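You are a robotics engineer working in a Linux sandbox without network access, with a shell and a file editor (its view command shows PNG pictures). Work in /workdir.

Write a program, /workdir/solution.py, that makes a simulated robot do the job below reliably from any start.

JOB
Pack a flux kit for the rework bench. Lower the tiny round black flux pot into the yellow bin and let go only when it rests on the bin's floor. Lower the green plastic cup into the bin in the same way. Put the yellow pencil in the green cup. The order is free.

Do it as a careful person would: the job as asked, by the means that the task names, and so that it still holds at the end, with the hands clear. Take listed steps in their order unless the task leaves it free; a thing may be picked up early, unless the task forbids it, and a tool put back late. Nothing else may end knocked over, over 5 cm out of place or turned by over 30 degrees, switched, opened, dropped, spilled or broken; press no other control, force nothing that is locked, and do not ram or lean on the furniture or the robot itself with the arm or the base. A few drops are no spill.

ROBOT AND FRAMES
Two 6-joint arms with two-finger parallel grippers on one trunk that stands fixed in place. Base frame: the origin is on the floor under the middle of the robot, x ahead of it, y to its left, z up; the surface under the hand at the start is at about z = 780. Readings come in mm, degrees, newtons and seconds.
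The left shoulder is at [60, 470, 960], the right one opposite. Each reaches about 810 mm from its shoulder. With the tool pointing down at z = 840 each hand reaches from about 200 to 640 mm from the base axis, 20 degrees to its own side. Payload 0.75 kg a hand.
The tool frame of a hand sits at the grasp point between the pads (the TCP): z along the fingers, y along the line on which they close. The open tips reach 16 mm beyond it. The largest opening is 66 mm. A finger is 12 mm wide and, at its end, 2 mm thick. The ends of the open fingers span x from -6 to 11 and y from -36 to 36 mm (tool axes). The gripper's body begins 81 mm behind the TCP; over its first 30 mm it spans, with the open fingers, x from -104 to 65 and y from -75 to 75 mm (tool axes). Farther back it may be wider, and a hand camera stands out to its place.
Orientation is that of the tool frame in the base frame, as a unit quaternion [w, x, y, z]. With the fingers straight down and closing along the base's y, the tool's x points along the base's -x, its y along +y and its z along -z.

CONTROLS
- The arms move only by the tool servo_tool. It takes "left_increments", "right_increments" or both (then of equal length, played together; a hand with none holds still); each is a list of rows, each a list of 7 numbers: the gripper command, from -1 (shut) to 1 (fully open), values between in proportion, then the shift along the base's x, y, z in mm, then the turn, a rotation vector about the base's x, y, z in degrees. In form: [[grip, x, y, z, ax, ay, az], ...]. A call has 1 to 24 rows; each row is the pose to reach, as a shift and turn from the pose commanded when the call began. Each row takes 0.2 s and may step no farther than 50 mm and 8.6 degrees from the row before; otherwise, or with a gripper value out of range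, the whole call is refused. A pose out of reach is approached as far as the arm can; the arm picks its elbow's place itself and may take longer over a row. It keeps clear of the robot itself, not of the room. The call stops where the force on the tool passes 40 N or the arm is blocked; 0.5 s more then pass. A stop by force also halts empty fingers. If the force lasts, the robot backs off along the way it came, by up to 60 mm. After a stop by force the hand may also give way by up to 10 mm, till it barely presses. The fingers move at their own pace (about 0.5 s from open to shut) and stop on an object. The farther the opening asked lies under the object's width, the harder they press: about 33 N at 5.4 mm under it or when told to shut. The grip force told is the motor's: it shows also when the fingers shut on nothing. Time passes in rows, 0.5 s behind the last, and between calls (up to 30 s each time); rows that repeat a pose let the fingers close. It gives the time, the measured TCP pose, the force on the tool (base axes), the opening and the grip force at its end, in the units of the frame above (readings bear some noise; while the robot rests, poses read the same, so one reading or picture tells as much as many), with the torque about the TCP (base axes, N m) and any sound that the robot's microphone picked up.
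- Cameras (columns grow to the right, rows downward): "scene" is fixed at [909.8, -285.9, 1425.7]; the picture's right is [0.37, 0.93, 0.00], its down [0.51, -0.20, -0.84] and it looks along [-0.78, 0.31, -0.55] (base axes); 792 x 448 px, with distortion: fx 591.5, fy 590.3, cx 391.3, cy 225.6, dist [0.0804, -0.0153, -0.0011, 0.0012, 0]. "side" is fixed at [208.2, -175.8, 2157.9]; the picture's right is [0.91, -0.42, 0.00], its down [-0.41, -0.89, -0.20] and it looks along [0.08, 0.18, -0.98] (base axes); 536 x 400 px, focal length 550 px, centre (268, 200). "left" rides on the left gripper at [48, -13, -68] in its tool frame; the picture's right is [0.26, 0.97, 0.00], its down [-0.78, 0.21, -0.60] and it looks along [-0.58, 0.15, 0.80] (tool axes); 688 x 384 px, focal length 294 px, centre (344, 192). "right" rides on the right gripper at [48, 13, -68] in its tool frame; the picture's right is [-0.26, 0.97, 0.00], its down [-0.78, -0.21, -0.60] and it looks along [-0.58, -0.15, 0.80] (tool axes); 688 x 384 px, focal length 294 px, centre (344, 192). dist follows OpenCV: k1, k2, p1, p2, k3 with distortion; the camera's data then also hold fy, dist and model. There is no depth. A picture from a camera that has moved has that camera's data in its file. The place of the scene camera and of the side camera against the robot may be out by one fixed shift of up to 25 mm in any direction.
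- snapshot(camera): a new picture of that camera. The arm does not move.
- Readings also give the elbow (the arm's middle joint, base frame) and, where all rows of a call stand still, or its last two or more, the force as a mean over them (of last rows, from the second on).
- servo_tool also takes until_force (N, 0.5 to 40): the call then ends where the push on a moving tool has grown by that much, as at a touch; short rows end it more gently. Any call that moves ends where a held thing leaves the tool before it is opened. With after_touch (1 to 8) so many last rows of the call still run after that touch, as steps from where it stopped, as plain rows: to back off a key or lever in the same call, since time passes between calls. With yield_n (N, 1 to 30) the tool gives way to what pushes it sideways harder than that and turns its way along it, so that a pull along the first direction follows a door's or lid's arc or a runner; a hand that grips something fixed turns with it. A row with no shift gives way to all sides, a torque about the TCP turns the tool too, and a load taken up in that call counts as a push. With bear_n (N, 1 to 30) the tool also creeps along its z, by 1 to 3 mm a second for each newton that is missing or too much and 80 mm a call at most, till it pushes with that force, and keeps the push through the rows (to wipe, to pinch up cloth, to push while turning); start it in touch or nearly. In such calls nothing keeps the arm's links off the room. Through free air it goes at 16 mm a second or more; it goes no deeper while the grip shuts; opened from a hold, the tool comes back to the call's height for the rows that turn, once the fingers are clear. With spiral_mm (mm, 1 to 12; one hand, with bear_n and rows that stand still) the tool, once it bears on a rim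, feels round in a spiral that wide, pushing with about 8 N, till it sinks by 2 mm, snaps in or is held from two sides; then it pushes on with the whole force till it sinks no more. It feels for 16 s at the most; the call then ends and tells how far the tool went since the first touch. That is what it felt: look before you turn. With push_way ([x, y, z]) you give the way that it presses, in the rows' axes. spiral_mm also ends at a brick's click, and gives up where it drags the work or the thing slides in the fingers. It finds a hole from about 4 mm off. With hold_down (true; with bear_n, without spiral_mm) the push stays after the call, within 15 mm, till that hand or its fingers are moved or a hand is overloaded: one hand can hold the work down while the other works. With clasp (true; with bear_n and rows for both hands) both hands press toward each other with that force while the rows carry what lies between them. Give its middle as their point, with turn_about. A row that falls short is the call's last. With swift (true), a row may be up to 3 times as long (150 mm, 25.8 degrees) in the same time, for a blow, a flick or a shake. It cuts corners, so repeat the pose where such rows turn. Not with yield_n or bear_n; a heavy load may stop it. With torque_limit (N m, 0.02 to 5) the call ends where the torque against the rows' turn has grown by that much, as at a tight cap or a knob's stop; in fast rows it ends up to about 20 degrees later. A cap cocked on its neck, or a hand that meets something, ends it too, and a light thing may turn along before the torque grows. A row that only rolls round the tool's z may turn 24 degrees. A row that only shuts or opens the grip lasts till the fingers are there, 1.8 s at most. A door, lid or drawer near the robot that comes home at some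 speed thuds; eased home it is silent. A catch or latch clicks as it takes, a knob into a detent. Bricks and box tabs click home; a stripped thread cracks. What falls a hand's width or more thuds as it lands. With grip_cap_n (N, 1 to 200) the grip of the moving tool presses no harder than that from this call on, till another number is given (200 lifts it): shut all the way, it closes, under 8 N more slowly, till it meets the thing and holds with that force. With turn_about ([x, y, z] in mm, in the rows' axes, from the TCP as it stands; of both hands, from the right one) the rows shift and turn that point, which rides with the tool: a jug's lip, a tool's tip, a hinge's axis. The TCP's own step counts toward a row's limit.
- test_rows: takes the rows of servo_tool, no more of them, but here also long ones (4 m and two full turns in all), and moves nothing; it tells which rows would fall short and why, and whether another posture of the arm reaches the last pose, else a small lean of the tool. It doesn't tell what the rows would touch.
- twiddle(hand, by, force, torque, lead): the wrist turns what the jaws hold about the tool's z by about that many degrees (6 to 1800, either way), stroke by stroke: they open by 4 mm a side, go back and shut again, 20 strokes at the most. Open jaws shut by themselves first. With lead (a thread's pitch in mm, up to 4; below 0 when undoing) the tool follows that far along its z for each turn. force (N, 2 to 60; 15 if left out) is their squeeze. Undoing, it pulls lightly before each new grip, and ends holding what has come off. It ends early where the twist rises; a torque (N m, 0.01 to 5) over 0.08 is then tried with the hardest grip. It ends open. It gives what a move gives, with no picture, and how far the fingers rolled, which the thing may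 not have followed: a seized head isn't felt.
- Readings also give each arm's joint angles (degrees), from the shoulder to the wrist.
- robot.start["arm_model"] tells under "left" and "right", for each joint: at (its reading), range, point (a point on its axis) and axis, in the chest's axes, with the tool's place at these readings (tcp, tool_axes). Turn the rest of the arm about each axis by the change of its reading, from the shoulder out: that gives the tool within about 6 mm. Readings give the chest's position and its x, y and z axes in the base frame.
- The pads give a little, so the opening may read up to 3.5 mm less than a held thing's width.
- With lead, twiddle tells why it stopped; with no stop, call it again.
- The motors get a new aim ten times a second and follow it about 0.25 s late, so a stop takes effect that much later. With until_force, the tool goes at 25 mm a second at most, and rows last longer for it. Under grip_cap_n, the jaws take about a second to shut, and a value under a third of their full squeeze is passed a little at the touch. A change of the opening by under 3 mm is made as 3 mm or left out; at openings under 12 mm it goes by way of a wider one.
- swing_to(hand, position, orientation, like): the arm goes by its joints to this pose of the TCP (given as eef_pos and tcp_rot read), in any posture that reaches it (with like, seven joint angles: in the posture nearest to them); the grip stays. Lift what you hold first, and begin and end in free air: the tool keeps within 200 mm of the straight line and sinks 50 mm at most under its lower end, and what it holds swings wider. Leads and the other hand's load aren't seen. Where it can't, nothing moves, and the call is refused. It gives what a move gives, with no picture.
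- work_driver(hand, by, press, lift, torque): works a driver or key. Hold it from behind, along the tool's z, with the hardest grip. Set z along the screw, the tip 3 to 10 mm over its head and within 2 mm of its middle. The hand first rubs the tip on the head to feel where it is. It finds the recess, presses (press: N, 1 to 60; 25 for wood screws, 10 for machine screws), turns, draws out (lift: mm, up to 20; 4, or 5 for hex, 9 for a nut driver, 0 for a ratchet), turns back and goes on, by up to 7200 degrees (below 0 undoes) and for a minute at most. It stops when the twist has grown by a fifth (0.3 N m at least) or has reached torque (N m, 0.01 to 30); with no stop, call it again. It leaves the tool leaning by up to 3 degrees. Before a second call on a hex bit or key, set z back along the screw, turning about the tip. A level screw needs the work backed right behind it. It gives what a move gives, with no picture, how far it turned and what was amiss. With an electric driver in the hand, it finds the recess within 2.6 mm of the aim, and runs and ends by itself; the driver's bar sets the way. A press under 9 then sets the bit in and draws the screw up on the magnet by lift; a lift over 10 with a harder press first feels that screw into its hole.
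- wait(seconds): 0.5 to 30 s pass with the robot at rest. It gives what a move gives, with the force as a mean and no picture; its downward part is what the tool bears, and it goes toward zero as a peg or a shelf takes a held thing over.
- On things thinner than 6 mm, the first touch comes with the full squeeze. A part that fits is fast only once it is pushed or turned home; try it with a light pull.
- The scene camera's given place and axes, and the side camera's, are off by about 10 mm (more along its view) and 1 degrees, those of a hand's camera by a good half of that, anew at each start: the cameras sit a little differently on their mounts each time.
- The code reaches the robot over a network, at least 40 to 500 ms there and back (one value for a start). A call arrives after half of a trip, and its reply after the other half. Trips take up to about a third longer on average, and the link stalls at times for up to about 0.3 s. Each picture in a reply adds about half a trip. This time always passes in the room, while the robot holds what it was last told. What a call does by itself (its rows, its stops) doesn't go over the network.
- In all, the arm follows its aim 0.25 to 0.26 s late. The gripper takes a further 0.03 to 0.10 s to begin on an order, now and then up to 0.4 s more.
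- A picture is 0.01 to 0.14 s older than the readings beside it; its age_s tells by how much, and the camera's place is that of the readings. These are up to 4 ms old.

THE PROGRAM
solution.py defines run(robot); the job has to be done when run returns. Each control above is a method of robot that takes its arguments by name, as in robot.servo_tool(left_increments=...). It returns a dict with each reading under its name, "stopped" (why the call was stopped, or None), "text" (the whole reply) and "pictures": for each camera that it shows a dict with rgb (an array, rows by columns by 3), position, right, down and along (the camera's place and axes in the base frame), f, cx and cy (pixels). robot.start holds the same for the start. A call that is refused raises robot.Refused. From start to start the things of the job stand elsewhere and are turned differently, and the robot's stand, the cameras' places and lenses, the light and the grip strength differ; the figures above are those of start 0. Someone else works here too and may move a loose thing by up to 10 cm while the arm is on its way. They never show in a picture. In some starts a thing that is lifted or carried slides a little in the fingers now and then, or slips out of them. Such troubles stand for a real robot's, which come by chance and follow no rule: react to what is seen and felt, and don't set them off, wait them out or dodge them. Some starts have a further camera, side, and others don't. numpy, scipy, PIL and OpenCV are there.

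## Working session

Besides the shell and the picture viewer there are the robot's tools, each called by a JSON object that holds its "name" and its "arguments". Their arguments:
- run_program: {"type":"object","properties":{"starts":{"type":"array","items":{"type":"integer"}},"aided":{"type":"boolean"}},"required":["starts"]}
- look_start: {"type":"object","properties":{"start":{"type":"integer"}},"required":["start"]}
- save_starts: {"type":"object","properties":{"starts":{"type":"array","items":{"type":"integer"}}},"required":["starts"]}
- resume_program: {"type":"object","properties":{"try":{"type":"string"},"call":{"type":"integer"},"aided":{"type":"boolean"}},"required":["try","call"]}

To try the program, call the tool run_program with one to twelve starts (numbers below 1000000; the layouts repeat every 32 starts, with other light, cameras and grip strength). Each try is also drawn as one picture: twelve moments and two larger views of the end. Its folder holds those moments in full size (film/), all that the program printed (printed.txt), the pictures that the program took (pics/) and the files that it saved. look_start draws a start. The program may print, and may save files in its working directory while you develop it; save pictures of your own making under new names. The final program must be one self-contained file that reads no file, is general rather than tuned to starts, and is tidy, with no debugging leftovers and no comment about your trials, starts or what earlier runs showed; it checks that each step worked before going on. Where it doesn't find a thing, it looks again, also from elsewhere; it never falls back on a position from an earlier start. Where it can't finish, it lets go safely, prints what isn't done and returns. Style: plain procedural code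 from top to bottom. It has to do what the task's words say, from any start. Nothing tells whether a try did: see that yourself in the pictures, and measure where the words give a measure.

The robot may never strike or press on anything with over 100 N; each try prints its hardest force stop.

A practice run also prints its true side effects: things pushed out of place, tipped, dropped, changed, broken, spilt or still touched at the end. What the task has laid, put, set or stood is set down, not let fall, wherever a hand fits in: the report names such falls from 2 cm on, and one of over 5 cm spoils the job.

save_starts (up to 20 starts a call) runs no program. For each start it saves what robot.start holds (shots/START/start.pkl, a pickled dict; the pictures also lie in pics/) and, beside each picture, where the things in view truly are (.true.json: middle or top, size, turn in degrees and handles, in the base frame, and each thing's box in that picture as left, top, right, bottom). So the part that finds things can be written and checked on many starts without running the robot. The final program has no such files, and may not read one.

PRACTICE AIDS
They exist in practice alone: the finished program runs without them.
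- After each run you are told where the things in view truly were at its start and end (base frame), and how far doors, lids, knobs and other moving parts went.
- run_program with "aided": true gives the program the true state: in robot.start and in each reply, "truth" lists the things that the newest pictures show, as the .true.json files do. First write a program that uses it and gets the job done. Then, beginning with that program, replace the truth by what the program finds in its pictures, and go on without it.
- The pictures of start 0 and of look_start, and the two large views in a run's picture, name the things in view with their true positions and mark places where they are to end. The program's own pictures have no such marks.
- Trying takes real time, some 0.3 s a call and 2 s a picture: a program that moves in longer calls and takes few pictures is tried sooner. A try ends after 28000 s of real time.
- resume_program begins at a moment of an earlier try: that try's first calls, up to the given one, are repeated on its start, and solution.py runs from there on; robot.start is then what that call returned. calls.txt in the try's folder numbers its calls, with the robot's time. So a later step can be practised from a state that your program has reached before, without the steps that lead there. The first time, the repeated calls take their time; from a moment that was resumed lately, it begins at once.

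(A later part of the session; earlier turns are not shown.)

```bash
cd /workdir && ls && wc -l src/*.py && python ev.py '012_*'
```

```text
a.txt
b.txt
ba.py
ba2.py
bak
build.sh
cal0.pkl
calA.pkl
calB.pkl
camerr.py
col.pkl
dev.py
devtail.py
ed.py
ev.py
fing.pkl
fit1.py
fit2.py
fit3.py
fit4.py
fit5.py
geo.py
head.py
held.pkl
kin.py
lag.py
mont.py
pics
runs
shots
show.py
solution.py
src
start0
summ.py
t1.py
t10.py
t11.py
t12.py
t13.py
t14.py
t15.py
t16.py
t17.py
t18.py
t19.py
t2.py
t20.py
t21.py
t22.py
t23.py
t24.py
t25.py
t25b.py
t26.py
t27.py
t28.py
t3.py
t4.py
t5.py
t6.py
t7.py
t8.py
t9.py
td.py
tl.py
tr.py
v
w0.pkl
w1.pkl
w12.pkl
w14.pkl
w16.pkl
w18.pkl
w2.pkl
w5.pkl
w6.pkl
w9.pkl
  117 src/a_core.py
  163 src/b_cam.py
  309 src/c_see.py
  266 src/d_plan.py
  167 src/e_move.py
  293 src/f_job.py
 1315 total
012_start16
  57 FAIL pack/search/locate/look_for/travel pack ['pot', 'fn'] 
  57 FAIL pack/search/locate/look_for/travel is_packed ['pot'] 
  71 pack/pack_pot/take/approach/lower: pot [312, -285, 789]->[320, -313, 789] yaw 177->173 tilt 0->0
  72 pack/pack_pot/take/approach/lower: pot [320, -313, 789]->[333, -363, 789] yaw 173->170 tilt 0->0
  75 FAIL pack/pack_pot/give_up/let_go/rise fit_edges ['pot', 'view20'] [ 0.13 -1.   11.5  -2.4   0.    0.  ]
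  77 FAIL pack/search/locate/look_for/travel is_packed ['pot'] 
  102 pack/pack_pot/take/set_gap: pot [333, -363, 789]->[333, -360, 789] yaw 170->169 tilt 0->0
  104 FAIL pack/pack_pot/set_down/travel has_shifted ['right'] 
  108 FAIL pack/pack_pot/set_down/lower has_shifted ['right'] 
  117 FAIL pack/pack_pot/set_down/touch_down has_shifted ['right'] 
  130 pack/pack_pot/set_down/let_go/rise: pot [442, -10, 793]->[441, -13, 793] yaw -8->-6 tilt 0->0
  133 FAIL pack/is_packed/look_for/travel is_packed ['pot'] 
  133 FAIL pack/is_packed/look_for/travel look_for ['pot'] 
  137 FAIL pack/is_packed/look_for/travel find ['pot'] 
  137 FAIL pack/is_packed/look_for/travel look_for ['pot'] 
  141 FAIL pack/is_packed/look_for/travel find ['pot'] 
  141 FAIL pack/is_packed/look_for/travel look_for ['pot'] 
  145 FAIL pack/search/locate/look_for/travel find ['pot'] 
  145 FAIL pack/search/locate/look_for/travel search ['pot'] 
  145 FAIL pack/search/locate/look_for/travel locate ['pot'] 
  145 FAIL pack/search/locate/look_for/travel look_for ['pot'] 
  150 FAIL pack/search/locate/look_for/travel find ['pot'] 
  150 FAIL pack/search/locate/look_for/travel look_for ['pot'] 
  154 FAIL pack/search/locate/look_for/travel find ['pot'] 
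  154 FAIL pack/search/locate/look_for/travel look_for ['pot'] 
  158 FAIL pack/search/survey/travel find ['pot'] 
  214 FAIL pack/search/locate/look_for/travel find ['pot'] 
  214 FAIL pack/search/locate/look_for/travel is_packed ['pencil'] 
  249 FAIL pack/pack_pencil/put_in_cup/approach/travel has_shifted ['left'] 
  272 FAIL pack/search/locate/look_for/travel is_packed ['cup'] 
  295 FAIL pack/pack_cup/take/has_shifted/look has_shifted ['left'] 
  301 FAIL pack/pack_cup/set_down/has_shifted/look has_shifted ['left'] 
  312 FAIL pack/pack_cup/set_down/has_shifted/look has_shifted ['left'] 
012_start17
  57 FAIL pack/search/locate/look_for/travel is_packed ['pot'] 
  83 FAIL pack/pack_pot/set_down/travel has_shifted ['right'] 
  86 FAIL pack/pack_pot/set_down/lower has_shifted ['right'] 
  95 FAIL pack/pack_pot/set_down/touch_down has_shifted ['right'] 
  114 FAIL pack/search/locate/look_for/travel is_packed ['pencil'] 
  148 pack/pack_pencil/move_pencil/take/rise STOP stopped in row 4 (left hand): the held thing left the tool; the commanded pose is now the measured one
  148 pack/pack_pencil/move_pencil/take/rise: pencil in hand [ 6.  2. 13.]->[ 2. 23. 73.] tilt 2->0 gap 0.0
  150 FAIL pack/pack_pencil/move_pencil/give_up/let_go/set_gap has_shifted ['left'] 
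  152 FAIL pack/search/locate/look_for/travel is_packed ['pencil'] 
  185 FAIL pack/pack_pencil/put_in_cup/approach/travel has_shifted ['left'] 
  201 pack/pack_pencil/put_in_cup/let_go/set_gap: pencil [392, 161, 842]->[389, 163, 820] yaw -149->-132 tilt 69->71
  208 FAIL pack/search/locate/look_for/travel is_packed ['cup'] 
  229 pack/pack_cup/take/set_gap: cup [391, 160, 833]->[393, 158, 835] yaw -60->-59 tilt 0->5
  232 FAIL pack/pack_cup/take/has_shifted/look has_shifted ['left'] 
  237 FAIL pack/pack_cup/set_down/has_shifted/look has_shifted ['left'] 
  247 FAIL pack/pack_cup/set_down/has_shifted/look has_shifted ['left'] 
012_start18
  57 FAIL pack/search/locate/look_for/travel is_packed ['pot'] 
  87 FAIL pack/pack_pot/set_down/travel has_shifted ['right'] 
  90 FAIL pack/pack_pot/set_down/lower has_shifted ['right'] 
  99 FAIL pack/pack_pot/set_down/touch_down has_shifted ['right'] 
  114 pack/pack_pot/set_down/let_go/rise: pot [487, -77, 793]->[485, -79, 793] yaw 74->74 tilt 0->0
  114 pack/pack_pot/set_down/let_go/rise: bin [439, -76, 843]->[437, -78, 843] yaw -176->-176 tilt 0->0
  121 FAIL pack/search/locate/look_for/travel is_packed ['pencil'] 
  160 FAIL pack/pack_pencil/move_pencil/set_down/travel has_shifted ['left'] 
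  163 FAIL pack/pack_pencil/move_pencil/set_down/lower has_shifted ['left'] 
  172 FAIL pack/pack_pencil/move_pencil/set_down/touch_down has_shifted ['left'] 
  185 FAIL pack/search/locate/look_for/travel is_packed ['pencil'] 
  223 FAIL pack/pack_pencil/put_in_cup/approach/travel has_shifted ['left'] 
  247 FAIL pack/search/locate/look_for/travel is_packed ['cup'] 
  268 FAIL pack/pack_cup/take/has_shifted/look has_shifted ['left'] 
  273 FAIL pack/pack_cup/set_down/has_shifted/look has_shifted ['left'] 
  283 FAIL pack/pack_cup/set_down/has_shifted/look has_shifted ['left'] 
012_start19
  57 FAIL pack/search/locate/look_for/travel is_packed ['pot'] 
  69 pack/pack_pot/take/approach/lower: pot [418, -333, 789]->[438, -355, 789] yaw 103->105 tilt 0->0
  70 pack/pack_pot/take/approach/lower: pot [438, -355, 789]->[462, -384, 789] yaw 105->106 tilt 0->0
  73 FAIL pack/pack_pot/give_up/let_go/rise fit_edges ['pot', 'view20'] [  0.19  -1.    -2.4  -11.5    0.     0.  ]
  75 FAIL pack/search/locate/look_for/travel is_packed ['pot'] 
  100 FAIL pack/pack_pot/set_down/travel has_shifted ['right'] 
  103 FAIL pack/pack_pot/set_down/lower has_shifted ['right'] 
  112 FAIL pack/pack_pot/set_down/touch_down has_shifted ['right'] 
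  131 FAIL pack/search/locate/look_for/travel is_packed ['pencil'] 
  168 FAIL pack/pack_pencil/put_in_cup/approach/travel has_shifted ['left'] 
  192 FAIL pack/search/locate/look_for/travel is_packed ['cup'] 
  216 FAIL pack/pack_cup/take/has_shifted/look has_shifted ['right'] 
  221 FAIL pack/pack_cup/set_down/has_shifted/look has_shifted ['right'] 
  231 FAIL pack/pack_cup/set_down/has_shifted/look has_shifted ['right'] 
012_start32
  57 FAIL pack/search/locate/look_for/travel is_packed ['pot'] 
  84 FAIL pack/pack_pot/set_down/travel has_shifted ['right'] 
  88 FAIL pack/pack_pot/set_down/lower has_shifted ['right'] 
  96 FAIL pack/pack_pot/set_down/touch_down has_shifted ['right'] 
  114 FAIL pack/search/locate/look_for/travel is_packed ['pencil'] 
  149 FAIL pack/pack_pencil/move_pencil/set_down/travel has_shifted ['left'] 
  153 FAIL pack/pack_pencil/move_pencil/set_down/lower has_shifted ['left'] 
  162 FAIL pack/pack_pencil/move_pencil/set_down/touch_down has_shifted ['left'] 
  173 FAIL pack/search/locate/look_for/travel is_packed ['pencil'] 
  208 FAIL pack/pack_pencil/put_in_cup/approach/travel has_shifted ['left'] 
  232 FAIL pack/search/locate/look_for/travel is_packed ['cup'] 
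  252 pack/pack_cup/take/set_gap: cup [385, 213, 833]->[380, 211, 837] yaw 149->151 tilt 0->8
  259 FAIL pack/pack_cup/set_down/has_shifted/look has_shifted ['left'] 
  271 FAIL pack/pack_cup/set_down/has_shifted/look has_shifted ['left'] 
012_start33
  57 FAIL pack/search/locate/look_for/travel is_packed ['pot'] 
  83 FAIL pack/pack_pot/set_down/travel has_shifted ['right'] 
  86 FAIL pack/pack_pot/set_down/lower has_shifted ['right'] 
  95 FAIL pack/pack_pot/set_down/touch_down has_shifted ['right'] 
  112 FAIL pack/search/locate/look_for/travel is_packed ['pencil'] 
  150 FAIL pack/pack_pencil/put_in_cup/approach/travel has_shifted ['left'] 
  172 FAIL pack/search/locate/look_for/travel is_packed ['cup'] 
  192 pack/pack_cup/take/set_gap: cup [388, 97, 833]->[387, 94, 834] yaw 180->175 tilt 1->4
  194 FAIL pack/pack_cup/take/has_shifted/look has_shifted ['right'] 
  200 FAIL pack/pack_cup/set_down/has_shifted/look has_shifted ['right'] 
  210 FAIL pack/pack_cup/set_down/has_shifted/look has_shifted ['right'] 
012_start34
  57 FAIL pack/search/locate/look_for/travel is_packed ['pot'] 
  75 pack/pack_pot/take/approach/lower: pot [331, -246, 789]->[341, -297, 789] yaw 135->131 tilt 0->0
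  76 pack/pack_pot/take/approach/lower: pot [341, -297, 789]->[348, -330, 789] yaw 131->130 tilt 0->0
  79 FAIL pack/pack_pot/give_up/let_go/rise fit_edges ['pot', 'view21'] [ 0.13 -1.    5.4   9.6   0.    0.  ]
  81 FAIL pack/search/locate/look_for/travel is_packed ['pot'] 
  107 FAIL pack/pack_pot/set_down/travel has_shifted ['right'] 
  110 FAIL pack/pack_pot/set_down/lower has_shifted ['right'] 
  119 FAIL pack/pack_pot/set_down/touch_down has_shifted ['right'] 
  139 FAIL pack/search/locate/look_for/travel is_packed ['pencil'] 
  177 FAIL pack/pack_pencil/put_in_cup/approach/travel has_shifted ['left'] 
  202 FAIL pack/search/locate/look_for/travel is_packed ['cup'] 
  220 pack/pack_cup/take/lower h=0 err [-1.6 -1.7 -4.9]
  224 pack/pack_cup/take/rise STOP stopped in row 2 (right hand): the force on the tool passed its limit at 40 N (the readings are from after the
  225 FAIL pack/pack_cup/take/has_shifted/look has_shifted ['right'] 
  230 FAIL pack/pack_cup/set_down/has_shifted/look has_shifted ['right'] 
  239 FAIL pack/pack_cup/set_down/has_shifted/look has_shifted ['right'] 
012_start35
  57 FAIL pack/search/locate/look_for/travel is_packed ['pot'] 
  84 FAIL pack/pack_pot/set_down/travel has_shifted ['right'] 
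  88 FAIL pack/pack_pot/set_down/lower has_shifted ['right'] 
  96 FAIL pack/pack_pot/set_down/touch_down has_shifted ['right'] 
  115 FAIL pack/search/locate/look_for/travel is_packed ['pencil'] 
  153 FAIL pack/pack_pencil/put_in_cup/approach/travel has_shifted ['left'] 
  153 FAIL pack/pack_pencil/put_in_cup/approach/travel put_in_cup ['left'] 
  153 FAIL pack/pack_pencil/put_in_cup/approach/travel travel ['left'] 
  153 pack/pack_pencil/put_in_cup/approach/travel STOP stopped in row 9 (left hand): the held thing left the tool; the commanded pose is now the measured one
  153 ['heard: thud, thud']
  153 pack/pack_pencil/put_in_cup/approach/travel: pencil [302, 352, 951]->[282, 295, 784] yaw 57->125 tilt 1->0
  156 FAIL pack/search/locate/look_for/travel is_packed ['pencil'] 
  191 pack/pack_pencil/move_pencil/take/rise: pencil in hand [ 6.  0. 11.]->[ 6. 13. 52.] tilt 0->163 gap 0.0
  192 FAIL pack/pack_pencil/move_pencil/give_up/let_go/set_gap has_shifted ['left'] 
  192 ['heard: thud']
  192 pack/pack_pencil/move_pencil/give_up/let_go/set_gap: pencil [289, 305, 907]->[342, 340, 784] yaw 126->119 tilt 163->60
  194 FAIL pack/search/locate/look_for/travel is_packed ['pencil'] 
  232 FAIL pack/pack_pencil/put_in_cup/approach/travel has_shifted ['left'] 
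  256 FAIL pack/search/locate/look_for/travel is_packed ['cup'] 
  275 pack/pack_cup/take/set_gap: cup [438, 100, 833]->[435, 99, 833] yaw 49->48 tilt 0->1
  279 FAIL pack/pack_cup/take/has_shifted/look has_shifted ['right'] 
  284 FAIL pack/pack_cup/set_down/has_shifted/look has_shifted ['right'] 
  301 FAIL pack/pack_cup/set_down/has_shifted/look has_shifted ['right'] 
  311 FAIL pack/pack_cup/set_down/has_shifted/look has_shifted ['right'] 
012_start36
  57 FAIL pack/search/locate/look_for/travel is_packed ['pot'] 
  85 FAIL pack/pack_pot/set_down/travel has_shifted ['right'] 
  88 FAIL pack/pack_pot/set_down/lower has_shifted ['right'] 
  96 pack/pack_pot/set_down/lower h=9 err [-2.3 -0.6 -5.3]
  97 FAIL pack/pack_pot/set_down/touch_down has_shifted ['right'] 
  113 FAIL pack/search/locate/look_for/travel is_packed ['pencil'] 
  147 pack/pack_pencil/take/rise: pencil in hand [-18.  -5.  39.]->[-10.  -6.  45.] tilt 1->18 gap 6.2
  148 FAIL pack/pack_pencil/put_in_cup/approach/travel has_shifted ['left'] 
  172 FAIL pack/search/locate/look_for/travel is_packed ['cup'] 
  191 pack/pack_cup/take/set_gap: cup [403, 152, 833]->[406, 149, 836] yaw -63->-61 tilt 1->8
  193 FAIL pack/pack_cup/take/has_shifted/look has_shifted ['left'] 
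  198 FAIL pack/pack_cup/set_down/has_shifted/look has_shifted ['left'] 
  207 FAIL pack/pack_cup/set_down/has_shifted/look has_shifted ['left'] 
012_start37
  57 FAIL pack/search/locate/look_for/travel is_packed ['pot'] 
  84 FAIL pack/pack_pot/set_down/travel has_shifted ['right'] 
  87 FAIL pack/pack_pot/set_down/lower has_shifted ['right'] 
  96 FAIL pack/pack_pot/set_down/touch_down has_shifted ['right'] 
  114 FAIL pack/search/locate/look_for/travel is_packed ['pencil'] 
  148 FAIL pack/pack_pencil/put_in_cup/approach/travel has_shifted ['left'] 
  164 pack/pack_pencil/put_in_cup/let_go/set_gap: pencil [350, 87, 839]->[348, 91, 820] yaw 62->44 tilt 66->109
  171 FAIL pack/search/locate/look_for/travel is_packed ['cup'] 
  191 pack/pack_cup/take/set_gap: cup [350, 90, 833]->[354, 90, 835] yaw -20->-19 tilt 0->6
  193 FAIL pack/pack_cup/take/has_shifted/look has_shifted ['right'] 
  198 FAIL pack/pack_cup/set_down/has_shifted/look has_shifted ['right'] 
  207 FAIL pack/pack_cup/set_down/has_shifted/look has_shifted ['right'] 
  232 FAIL pack/is_packed/look_for/travel look_for ['pot'] 
  235 FAIL pack/is_packed/look_for/travel find ['pot'] 
012_start38
  57 FAIL pack/search/locate/look_for/travel is_packed ['pot'] 
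  85 FAIL pack/pack_pot/set_down/travel has_shifted ['right'] 
  88 FAIL pack/pack_pot/set_down/lower has_shifted ['right'] 
  97 FAIL pack/pack_pot/set_down/touch_down has_shifted ['right'] 
  115 FAIL pack/search/locate/look_for/travel is_packed ['pencil'] 
  150 FAIL pack/pack_pencil/move_pencil/set_down/travel has_shifted ['left'] 
  153 FAIL pack/pack_pencil/move_pencil/set_down/lower has_shifted ['left'] 
  162 FAIL pack/pack_pencil/move_pencil/set_down/touch_down has_shifted ['left'] 
  171 FAIL pack/search/locate/look_for/travel is_packed ['pencil'] 
  204 pack/pack_pencil/take/rise STOP stopped in row 5 (left hand): the held thing left the tool; the commanded pose is now the measured one
  204 pack/pack_pencil/take/rise: pencil [338, 313, 784]->[345, 284, 784] yaw -159->-156 tilt 63->120
  206 FAIL pack/pack_pencil/give_up/let_go/set_gap has_shifted ['left'] 
  208 FAIL pack/search/locate/look_for/travel is_packed ['pencil'] 
  242 FAIL pack/pack_pencil/put_in_cup/approach/travel has_shifted ['left'] 
  269 FAIL pack/search/locate/look_for/travel is_packed ['cup'] 
  290 pack/pack_cup/take/set_gap: cup [292, 91, 833]->[292, 88, 834] yaw 44->39 tilt 0->3
  292 FAIL pack/pack_cup/take/has_shifted/look has_shifted ['right'] 
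  297 FAIL pack/pack_cup/set_down/has_shifted/look has_shifted ['right'] 
  306 FAIL pack/pack_cup/set_down/has_shifted/look has_shifted ['right'] 
012_start39
  57 FAIL pack/search/locate/look_for/travel is_packed ['pot'] 
  86 FAIL pack/pack_pot/set_down/travel has_shifted ['right'] 
  90 FAIL pack/pack_pot/set_down/lower has_shifted ['right'] 
  99 FAIL pack/pack_pot/set_down/touch_down has_shifted ['right'] 
  117 FAIL pack/search/locate/look_for/travel is_packed ['pencil'] 
  156 FAIL pack/pack_pencil/put_in_cup/approach/travel has_shifted ['left'] 
  173 pack/pack_pencil/put_in_cup/let_go/set_gap: pencil [356, 148, 841]->[360, 145, 820] yaw -151->-156 tilt 66->54
  181 FAIL pack/search/locate/look_for/travel is_packed ['cup'] 
  201 pack/pack_cup/take/set_gap: cup [358, 148, 833]->[354, 146, 834] yaw -63->-65 tilt 0->2
  202 pack/pack_cup/take/set_gap: cup [354, 146, 834]->[354, 143, 834] yaw -65->-72 tilt 2->4
  205 FAIL pack/pack_cup/take/has_shifted/look has_shifted ['right'] 
  210 FAIL pack/pack_cup/set_down/has_shifted/look has_shifted ['right'] 
  220 FAIL pack/pack_cup/set_down/has_shifted/look has_shifted ['right'] 
```

```bash
cd /workdir && python td.py '012_*'
```

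```text
012_start16 right flux pot 117 at [449. -10. 815.] q [ 54.  56.  48. -14.  70.  58.] F0 [5. 7. 3.]
   dz  -0.9  -1.3  -1.7  -2.2  -4.6  -6.4  -7.2  -7.5  -7.5  -7.5  -7.5  -7.5  -9.0 125.5 156.7
   Fz   3.2   4.3   4.2   5.5   4.5   4.1   5.6   8.4   7.8   9.0  10.1   6.1   4.7  -7.9   3.3
   tr   0/1  99/1  99/1  99/1  96/1  95/1  94/1  93/1  93/1  93/1  93/1  93/1  93/0  93/0  93/0
   Fh   8.5   8.1   6.5   4.5   6.8   3.8   2.9  10.2   3.2   2.0   8.6  16.6   0.3   0.1  27.6
012_start16 left plastic cup 314 at [422.  18. 898.] q [ 56.  42.  58. -13.  70.  44.] F0 [-10.  14.  -2.]
   dz  -0.8  -1.0  -2.7  -3.7  -5.5  -6.8  -8.0 -10.7 -11.2 -12.1 -12.3 -12.3 -12.7 -12.7 -16.9  49.3  74.2
   Fz   2.7   3.5   3.0   4.3   3.8   5.6   4.4   5.7   5.1   6.4   5.6   6.5   9.9   5.2   2.7  -7.7  -8.0
   tr  51/7  51/7  49/7  48/7  46/7  45/7  44/7  41/7  41/7  40/7  40/7  40/7  40/8  40/8  38/2  37/0  37/0
   Fh   7.5   3.6   3.0   2.4   0.2   5.7   2.9   8.0   6.4   5.5   1.9   2.6  10.7   6.4   3.8   2.7   1.9
012_start17 right flux pot 95 at [335. -72. 816.] q [ 63.  40.  78. -18.  66. 116.] F0 [ -6. -11.   2.]
   dz  -0.4  -1.4  -3.1  -5.7  -6.3  -7.4  -8.2  -8.4  -8.4  -8.5  -8.5 -11.1 131.6 155.8
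   Fz   4.3   5.3   5.0   3.4   4.3   5.2   5.4   8.5   9.5  11.4   6.8   2.5  -7.2  -7.6
   tr   1/1   0/1  98/1  96/1  95/1  94/1  93/1  93/1  93/1  93/0  93/0  93/0  93/0  93/0
   Fh   6.3   3.2   1.1   4.1   4.5   1.1   0.6   0.9   2.5   3.9   4.1   8.6   1.2   0.6
012_start17 left plastic cup 249 at [334. -32. 901.] q [ 64.  37.  67. -10.  61.  23.] F0 [ 0. -2.  6.]
   dz  -1.9  -3.1  -4.9  -7.1  -8.5  -9.0 -10.6 -12.0 -13.0 -14.4 -14.9 -15.1 -15.8 -15.9 -16.7  38.4  70.8
   Fz   5.0   3.9   3.5   3.1   4.9   7.0   5.6   5.6   5.6   7.0   7.0   9.0  11.5   7.2   4.0  -9.3  -9.2
   tr  52/6  51/6  49/6  47/6  46/6  45/6  43/6  42/6  41/6  40/6  39/6  39/6  39/6  39/6  37/0  37/0  37/0
   Fh   1.8   1.5   2.8   6.4   0.5   4.8   6.7   2.2   4.8   5.9   3.5   7.7  15.0   4.7   1.0   2.7   3.3
012_start18 right flux pot 99 at [483. -78. 818.] q [ 49.  44.  72. -23.  48.  52.] F0 [2. 1. 5.]
   dz  -2.1  -3.1  -4.6  -6.1  -7.7  -9.5 -10.9 -11.0 -11.0 -10.8 -10.9 -11.0 -11.0 -10.9 -13.6 123.5 152.5
   Fz   4.5   5.0   5.5   4.2   4.7   4.2   5.3   6.0   6.2   8.3   7.3   8.6  10.2   6.7   3.8  -6.6  -6.7
   tr   2/1   1/1   0/1  98/1  96/1  95/1  93/1  93/1  93/1  93/1  93/0  93/0  93/0  93/0  93/0  93/0  93/0
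   Fh   3.8   0.9   0.9   1.0   0.8   0.8   0.7   8.4   0.6   3.4   2.9   4.7   0.2   6.9   0.8   1.1   1.1
012_start18 left plastic cup 285 at [459. -84. 900.] q [ 53.  48.  55.  10.  38. -13.] F0 [ 1. -3.  5.]
   dz  -2.7  -2.9  -6.7  -7.6  -8.1  -8.5 -10.8 -12.3 -15.1 -15.3 -17.2 -19.4 -19.4 -19.5 -19.6 -19.6 -19.6 -19.7 -19.7 -19.4  32.8  70.2
   Fz   4.6   4.2   2.2   3.1   4.0   4.9   5.3   6.0   4.4   4.7   5.3   4.6   4.9   5.7   6.8   7.1   8.0  10.0   3.1   1.8  -8.2  -4.4
   tr  56/3  56/3  52/5  51/4  50/5  50/5  48/5  46/5  43/5  43/5  41/5  39/5  39/5  39/5  39/5  39/5  39/5  39/6  39/6  37/1  37/0  37/0
   Fh   6.0   1.2   9.2   6.8   1.2   1.6   4.3   4.3   4.0   3.8   3.1   6.6   1.8   2.5   3.7   6.4   2.3   9.9   9.4   3.6   0.1   8.7
012_start19 right flux pot 112 at [ 362. -129.  820.] q [ 54.  28. 101. -17.  44.  71.] F0 [1. 3. 5.]
   dz  -2.6  -3.2  -5.0  -6.4  -8.5  -9.9 -10.5 -11.4 -11.5 -11.4 -11.3 -11.1 129.0 150.7
   Fz   5.0   5.8   6.0   5.6   5.6   5.2   5.6   6.4   9.8  12.1   7.4  -0.9  -7.3  -7.3
   tr   2/0   1/0   0/0  98/0  96/0  95/0  94/0  93/0  93/0  93/0  93/0  93/0  93/0  93/0
   Fh   0.3   3.4   2.0   0.4   1.0   1.6   1.2   1.0   4.4   6.0   3.0   5.4   1.3   1.4
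012_start19 right plastic cup 233 at [313. -93. 899.] q [  43.   24.   95.   37.   64. -111.] F0 [2. 1. 5.]
   dz  -0.9  -2.9  -5.5  -6.6  -8.1  -9.3 -11.1 -12.0 -13.2 -14.8 -16.3 -17.0 -17.1 -17.4 -17.5 -17.5 -17.5  53.2  55.2
   Fz   5.9   5.1   4.1   4.7   4.9   5.5   5.7   4.8   5.4   4.3   5.5   5.8   6.9   9.5  12.3   6.1   1.3  -9.2  -6.8
   tr  55/6  53/5  51/5  49/6  48/5  47/6  45/6  44/6  43/6  42/6  40/6  39/6  39/6  39/6  39/6  39/6  38/2  37/0  37/0
   Fh   1.6   2.5   0.7   1.3   0.7   1.4   2.0   2.5   2.7   1.2   1.3   2.2   1.2   3.4   5.5   1.1   5.6   2.2   0.7
012_start32 right flux pot 96 at [394. -70. 817.] q [ 57.  41.  77. -21.  60.  82.] F0 [-1. -4.  5.]
   dz  -0.9  -2.4  -3.6  -4.3  -6.2  -8.0  -8.1  -8.1  -8.5  -8.6  -9.5 127.2 151.5
   Fz   4.3   4.7   5.6   4.0   4.8   6.8   8.1   8.8  10.1   5.7   5.1  -8.0  -8.2
   tr   1/1  99/1  98/1  97/1  95/1  93/1  93/1  93/1  93/0  93/0  93/0  93/0  93/0
   Fh   1.7   4.5   1.1   1.1   1.1   0.3   0.5   0.4   1.5   5.0   5.3   1.0   0.4
012_start32 left plastic cup 273 at [373. -89. 903.] q [ 57.  45.  56.  16.  53. -44.] F0 [-13.  18.  -1.]
   dz   0.0  -0.3  -0.7  -3.4  -3.6  -6.4  -6.7  -8.2 -10.5 -11.5 -13.0 -15.3 -15.6 -16.1 -16.3 -16.6 -16.7 -16.6 -17.8  39.5  69.9
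   Fz   2.4   3.5   5.4   4.7   4.7   4.4   4.3   4.6   4.7   5.9   5.5   4.9   5.6   6.5   9.0   9.2  10.5   7.2   5.9  -8.1  -5.1
   tr  55/4  55/4  54/5  52/4  51/5  49/5  48/5  47/5  45/5  44/5  42/5  40/5  39/5  39/5  39/5  39/5  39/5  39/5  38/1  37/0  37/0
   Fh   6.9   2.9   3.9   3.1   1.3   3.9   1.0   1.9   4.4   1.8   0.2   5.2   1.4   0.4   9.0  10.2  13.3   6.9   5.0   1.0   5.4
012_start33 right flux pot 95 at [ 403. -108.  819.] q [48. 31. 95. -3. 39.  8.] F0 [3. 2. 6.]
   dz  -2.1  -3.1  -5.0  -6.1  -7.8  -9.0  -9.7  -9.8  -9.9  -9.9  -9.8 124.3 151.1
   Fz   6.0   5.9   5.6   5.2   5.5   5.6   7.7   8.4  10.4   7.1   0.7  -9.9  -8.9
   tr   1/0   0/0  98/0  97/0  95/0  94/0  93/0  93/0  93/1  93/1  93/0  93/0  93/0
   Fh   3.8   2.9   3.8   3.2   4.1   4.0   3.3   0.6   2.9   1.7   2.9   1.7   2.3
012_start33 right plastic cup 212 at [ 339. -108.  900.] q [  39.   39.   72.   34.   94. -134.] F0 [0. 0. 4.]
   dz  -1.3  -2.5  -4.0  -4.9  -6.8  -7.7  -9.7 -11.1 -12.6 -13.4 -15.2 -15.5 -15.6 -15.7 -15.6 -15.5  48.4  72.3
   Fz   4.4   4.9   4.5   5.1   4.9   3.9   5.6   4.8   3.3   4.6   5.4   7.5  10.2  10.9   6.1  -0.3  -8.5  -8.2
   tr  52/4  51/4  50/4  49/4  47/4  46/4  44/4  43/4  41/4  40/4  39/4  39/4  39/4  39/4  39/5  37/0  37/0  37/0
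   Fh   3.4   1.7   4.5   3.0   3.4   2.1   3.0   4.3   4.7   2.8   2.8   4.0   4.2   0.9   6.5   2.0   0.3   0.4
012_start34 right flux pot 119 at [ 375. -113.  819.] q [ 54.  40.  77. -14.  73. 130.] F0 [1. 1. 5.]
   dz  -2.2  -3.1  -5.5  -6.2  -7.2  -8.9 -10.0 -10.1 -10.1 -10.2 -10.2 -11.4 127.7 149.7
   Fz   5.3   5.6   5.6   4.8   4.2   6.1   8.1   8.4  10.4  13.2   9.7   3.9  -8.6  -7.5
   tr   1/1   0/1  98/1  97/1  96/1  94/0  93/0  93/0  93/0  93/0  93/0  93/0  93/0  93/0
   Fh   3.4   5.1   0.9   2.2   1.2   3.0   4.3   3.6   6.7   2.3   0.3   1.7   1.9   0.1
012_start34 right plastic cup 241 at [397. -58. 893.] q [ 50.  23.  97.   2.  30. -16.] F0 [2. 2. 6.]
   dz  -1.6  -2.8  -4.0  -5.0  -5.9  -7.3  -8.6 -10.4 -12.8 -14.1 -14.6 -14.7 -14.8 -14.7 -15.6  51.5  78.5
   Fz   6.4   5.9   6.9   6.7   6.7   6.8   7.0   6.6   6.0   6.3   7.5   9.7  10.8   4.8   4.0  -9.9  -7.3
   tr  52/4  51/4  49/4  48/4  47/4  46/4  44/4  43/4  40/4  39/4  39/4  39/4  39/5  39/5  37/0  37/0  37/0
   Fh   4.1   4.5   3.5   4.0   4.0   3.2   3.9   4.3   4.2   3.7   2.8   4.8   7.8   1.2   3.6   0.9   1.3
012_start35 right flux pot 96 at [ 448. -134.  820.] q [ 45.  38.  82. -17.  58.  74.] F0 [4. 4. 5.]
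   dz  -1.3  -3.1  -4.8  -6.9  -8.5  -9.5 -10.7 -11.1 -11.2 -11.1 -11.2 -12.0 125.0 151.8
   Fz   4.9   5.2   5.5   5.8   4.7   5.5   5.2   7.6   8.6   9.7   6.7   2.6  -7.5  -8.9
   tr   3/1   1/1   0/1  98/1  96/1  95/1  94/1  93/1  93/1  93/1  93/1  93/0  93/0  93/0
   Fh   5.5   5.7   4.4   3.3   5.3   5.8   4.2   2.0   3.9   4.2   1.7   3.1   1.9   2.0
012_start35 right plastic cup 313 at [418. -78. 899.] q [ 35.  30.  86.  40.  58. -92.] F0 [-2. -2.  4.]
   dz  -1.1  -2.7  -3.7  -4.2  -5.0  -7.2  -9.3 -12.3 -13.0 -13.6 -13.7 -13.7 -13.7 -13.8 -13.7 -15.0  50.0  71.3
   Fz   3.8   3.2   4.8   5.6   4.7   5.3   5.1   4.0   5.0   5.6   6.3   7.7   8.1   9.1   4.2   3.2  -8.7  -8.2
   tr  50/1  48/1  47/1  47/1  46/1  44/1  42/1  39/1  38/1  37/1  37/1  37/1  37/2  37/2  38/2  37/0  37/0  37/0
   Fh   1.1   3.2   0.8   2.0   4.2   3.8   3.4   3.5   0.6   4.0   5.9   2.6   1.3   1.6   8.3   1.7   2.8   2.2
012_start36 right flux pot 97 at [431.  15. 814.] q [ 47.  52.  56.  22.  56. -51.] F0 [-18. -19.   3.]
   dz  -1.2  -1.3  -2.6  -3.6  -3.6  -3.6  -3.6  -3.4  -3.4  -5.3 137.4 137.6
   Fz   2.5   4.1   3.8   5.4   6.6   5.9   6.9   8.6   3.5   3.4  -6.9  -3.4
   tr  96/1  96/1  95/1  93/1  93/1  93/1  93/1  93/1  93/1  93/0  93/0  93/0
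   Fh  18.3  10.6  10.9  24.4  23.3  11.3   8.7   2.3  16.6  19.2  12.7   2.8
012_start36 left plastic cup 209 at [467. -41. 897.] q [ 56.  43.  64. -26.  42.  45.] F0 [ 1. -1.  5.]
   dz  -0.8  -1.2  -2.4  -4.4  -5.7  -6.9  -8.7  -9.8 -10.8 -11.2 -11.5 -11.5 -11.6 -11.6 -12.8  39.6  73.3
   Fz   6.4   5.4   6.5   5.0   5.7   5.0   5.1   6.1   5.8   6.5   7.6   9.7   9.6   4.2   3.4  -7.8  -8.5
   tr  50/6  50/7  48/7  46/7  45/7  44/7  42/7  41/7  40/7  39/7  39/7  40/7  40/7  40/7  39/5  37/0  37/0
   Fh   6.7   4.7   5.6   6.3   4.2   5.3   4.0   7.1   6.3   1.5   8.8   7.9  14.5   2.1   0.2   5.7   4.9
012_start37 right flux pot 96 at [ 380. -142.  820.] q [ 50.  27. 103. -13.  37.  52.] F0 [3. 4. 6.]
   dz  -1.3  -2.9  -4.5  -7.0  -9.6 -10.4 -11.3 -11.4 -11.4 -11.3 -11.9 126.0 149.9
   Fz   6.5   6.6   6.5   5.7   5.2   5.8   7.2  10.3  10.8   6.7   4.4 -10.0  -9.0
   tr   3/0   2/0   0/0  98/0  95/0  94/0  93/0  93/0  93/1  93/1  93/0  93/0  93/0
   Fh   3.2   3.3   4.4   4.0   1.8   1.9   0.9   2.6   0.3   0.3   3.4   1.3   0.9
012_start37 right plastic cup 209 at [ 364. -159.  898.] q [ 59.  26.  91. -29.  72. 111.] F0 [-2. -3.  4.]
   dz  -0.6  -1.3  -2.3  -4.1  -6.3  -7.0  -8.5 -10.1 -11.0 -12.6 -14.5 -14.9 -15.2 -15.3 -15.2 -16.1  51.0  73.2
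   Fz   3.8   6.2   4.1   5.5   4.7   5.8   5.8   6.1   5.7   4.8   4.9   9.2  10.9  10.5   5.7   3.8  -9.3  -8.8
   tr  53/5  52/4  51/4  49/4  47/4  46/4  45/4  43/4  43/4  41/4  39/4  39/4  39/4  39/5  39/5  37/0  37/0  37/0
   Fh   2.2   3.6   2.0   3.8   3.5   3.7   4.7   3.9   4.3   2.7   3.7   6.9   3.7   2.7   6.3   2.8   1.7   1.3
012_start38 right flux pot 97 at [ 347. -114.  820.] q [ 58.  27. 104. -28.  43.  79.] F0 [-0.  2.  6.]
   dz  -1.4  -3.2  -5.3  -6.1  -7.7  -9.5 -10.3 -10.3 -10.4 -10.4 -10.4 -10.3 128.5 150.6
   Fz   5.8   5.2   5.9   5.9   6.2   5.9   7.4   8.0   9.8  11.0   5.1   0.1  -8.3  -8.4
   tr   2/0   0/0  98/0  98/0  96/0  94/0  93/0  93/0  93/0  93/1  93/0  93/0  93/0  93/0
   Fh   2.0   1.5   1.8   0.5   2.7   1.0   0.5   3.2   3.0   5.2   5.5   2.0   1.9   2.8
012_start38 right plastic cup 308 at [293. -81. 898.] q [  45.   21.   98.   37.   62. -110.] F0 [0. 0. 4.]
   dz  -1.1  -2.8  -4.1  -6.2  -8.3  -9.3 -10.5 -11.7 -13.0 -14.8 -15.0 -15.1 -15.2 -15.3 -15.9  55.6  59.0
   Fz   4.7   5.7   5.2   5.3   4.2   4.6   5.6   5.6   6.2   5.3   6.3   8.5  10.1   5.0   3.3  -9.5  -7.3
   tr  53/5  51/5  50/5  48/5  46/5  45/5  44/5  42/5  41/5  39/5  39/5  39/6  39/6  39/6  37/1  37/0  37/0
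   Fh   0.7   1.3   1.0   1.5   3.6   0.9   1.8   2.0   1.2   1.0   3.5   1.0   0.3   1.7   3.6   1.7   0.3
012_start39 right flux pot 99 at [ 440. -102.  819.] q [ 49.  39.  80. -17.  55.  65.] F0 [1. 1. 5.]
   dz  -1.4  -2.7  -3.9  -6.9  -9.2 -10.5 -10.5 -10.6 -10.6 -10.7 -10.9 125.0 150.5
   Fz   5.3   4.7   5.8   5.7   5.4   5.3   6.0   8.0   9.0   6.0   0.9  -8.7  -9.4
   tr   3/1   1/1   0/1  97/1  95/1  94/1  93/1  93/1  93/1  93/0  93/0  93/0  93/0
   Fh   4.9   4.5   5.3   1.6   4.6   2.3   2.9   7.0   0.9   0.5   4.2   3.3   2.3
012_start39 right plastic cup 222 at [399. -56. 895.] q [  37.   34.   81.   44.   64. -106.] F0 [4. 2. 5.]
   dz  -2.2  -5.8  -7.3  -7.3  -8.4 -10.3 -11.7 -11.9 -11.9 -12.0 -12.0 -12.7  52.9  75.9
   Fz   4.5   3.8   4.1   4.4   5.5   3.5   8.2   9.2   8.3   9.8   4.6   2.7  -9.1  -9.2
   tr  49/6  45/6  44/6  44/6  42/6  41/6  39/6  39/6  39/6  39/6  39/6  38/2  37/0  37/0
   Fh   0.2   4.6   4.9   3.5   5.7   1.7   7.6  13.0   7.3  12.8   6.6   6.9   2.6   2.0
```

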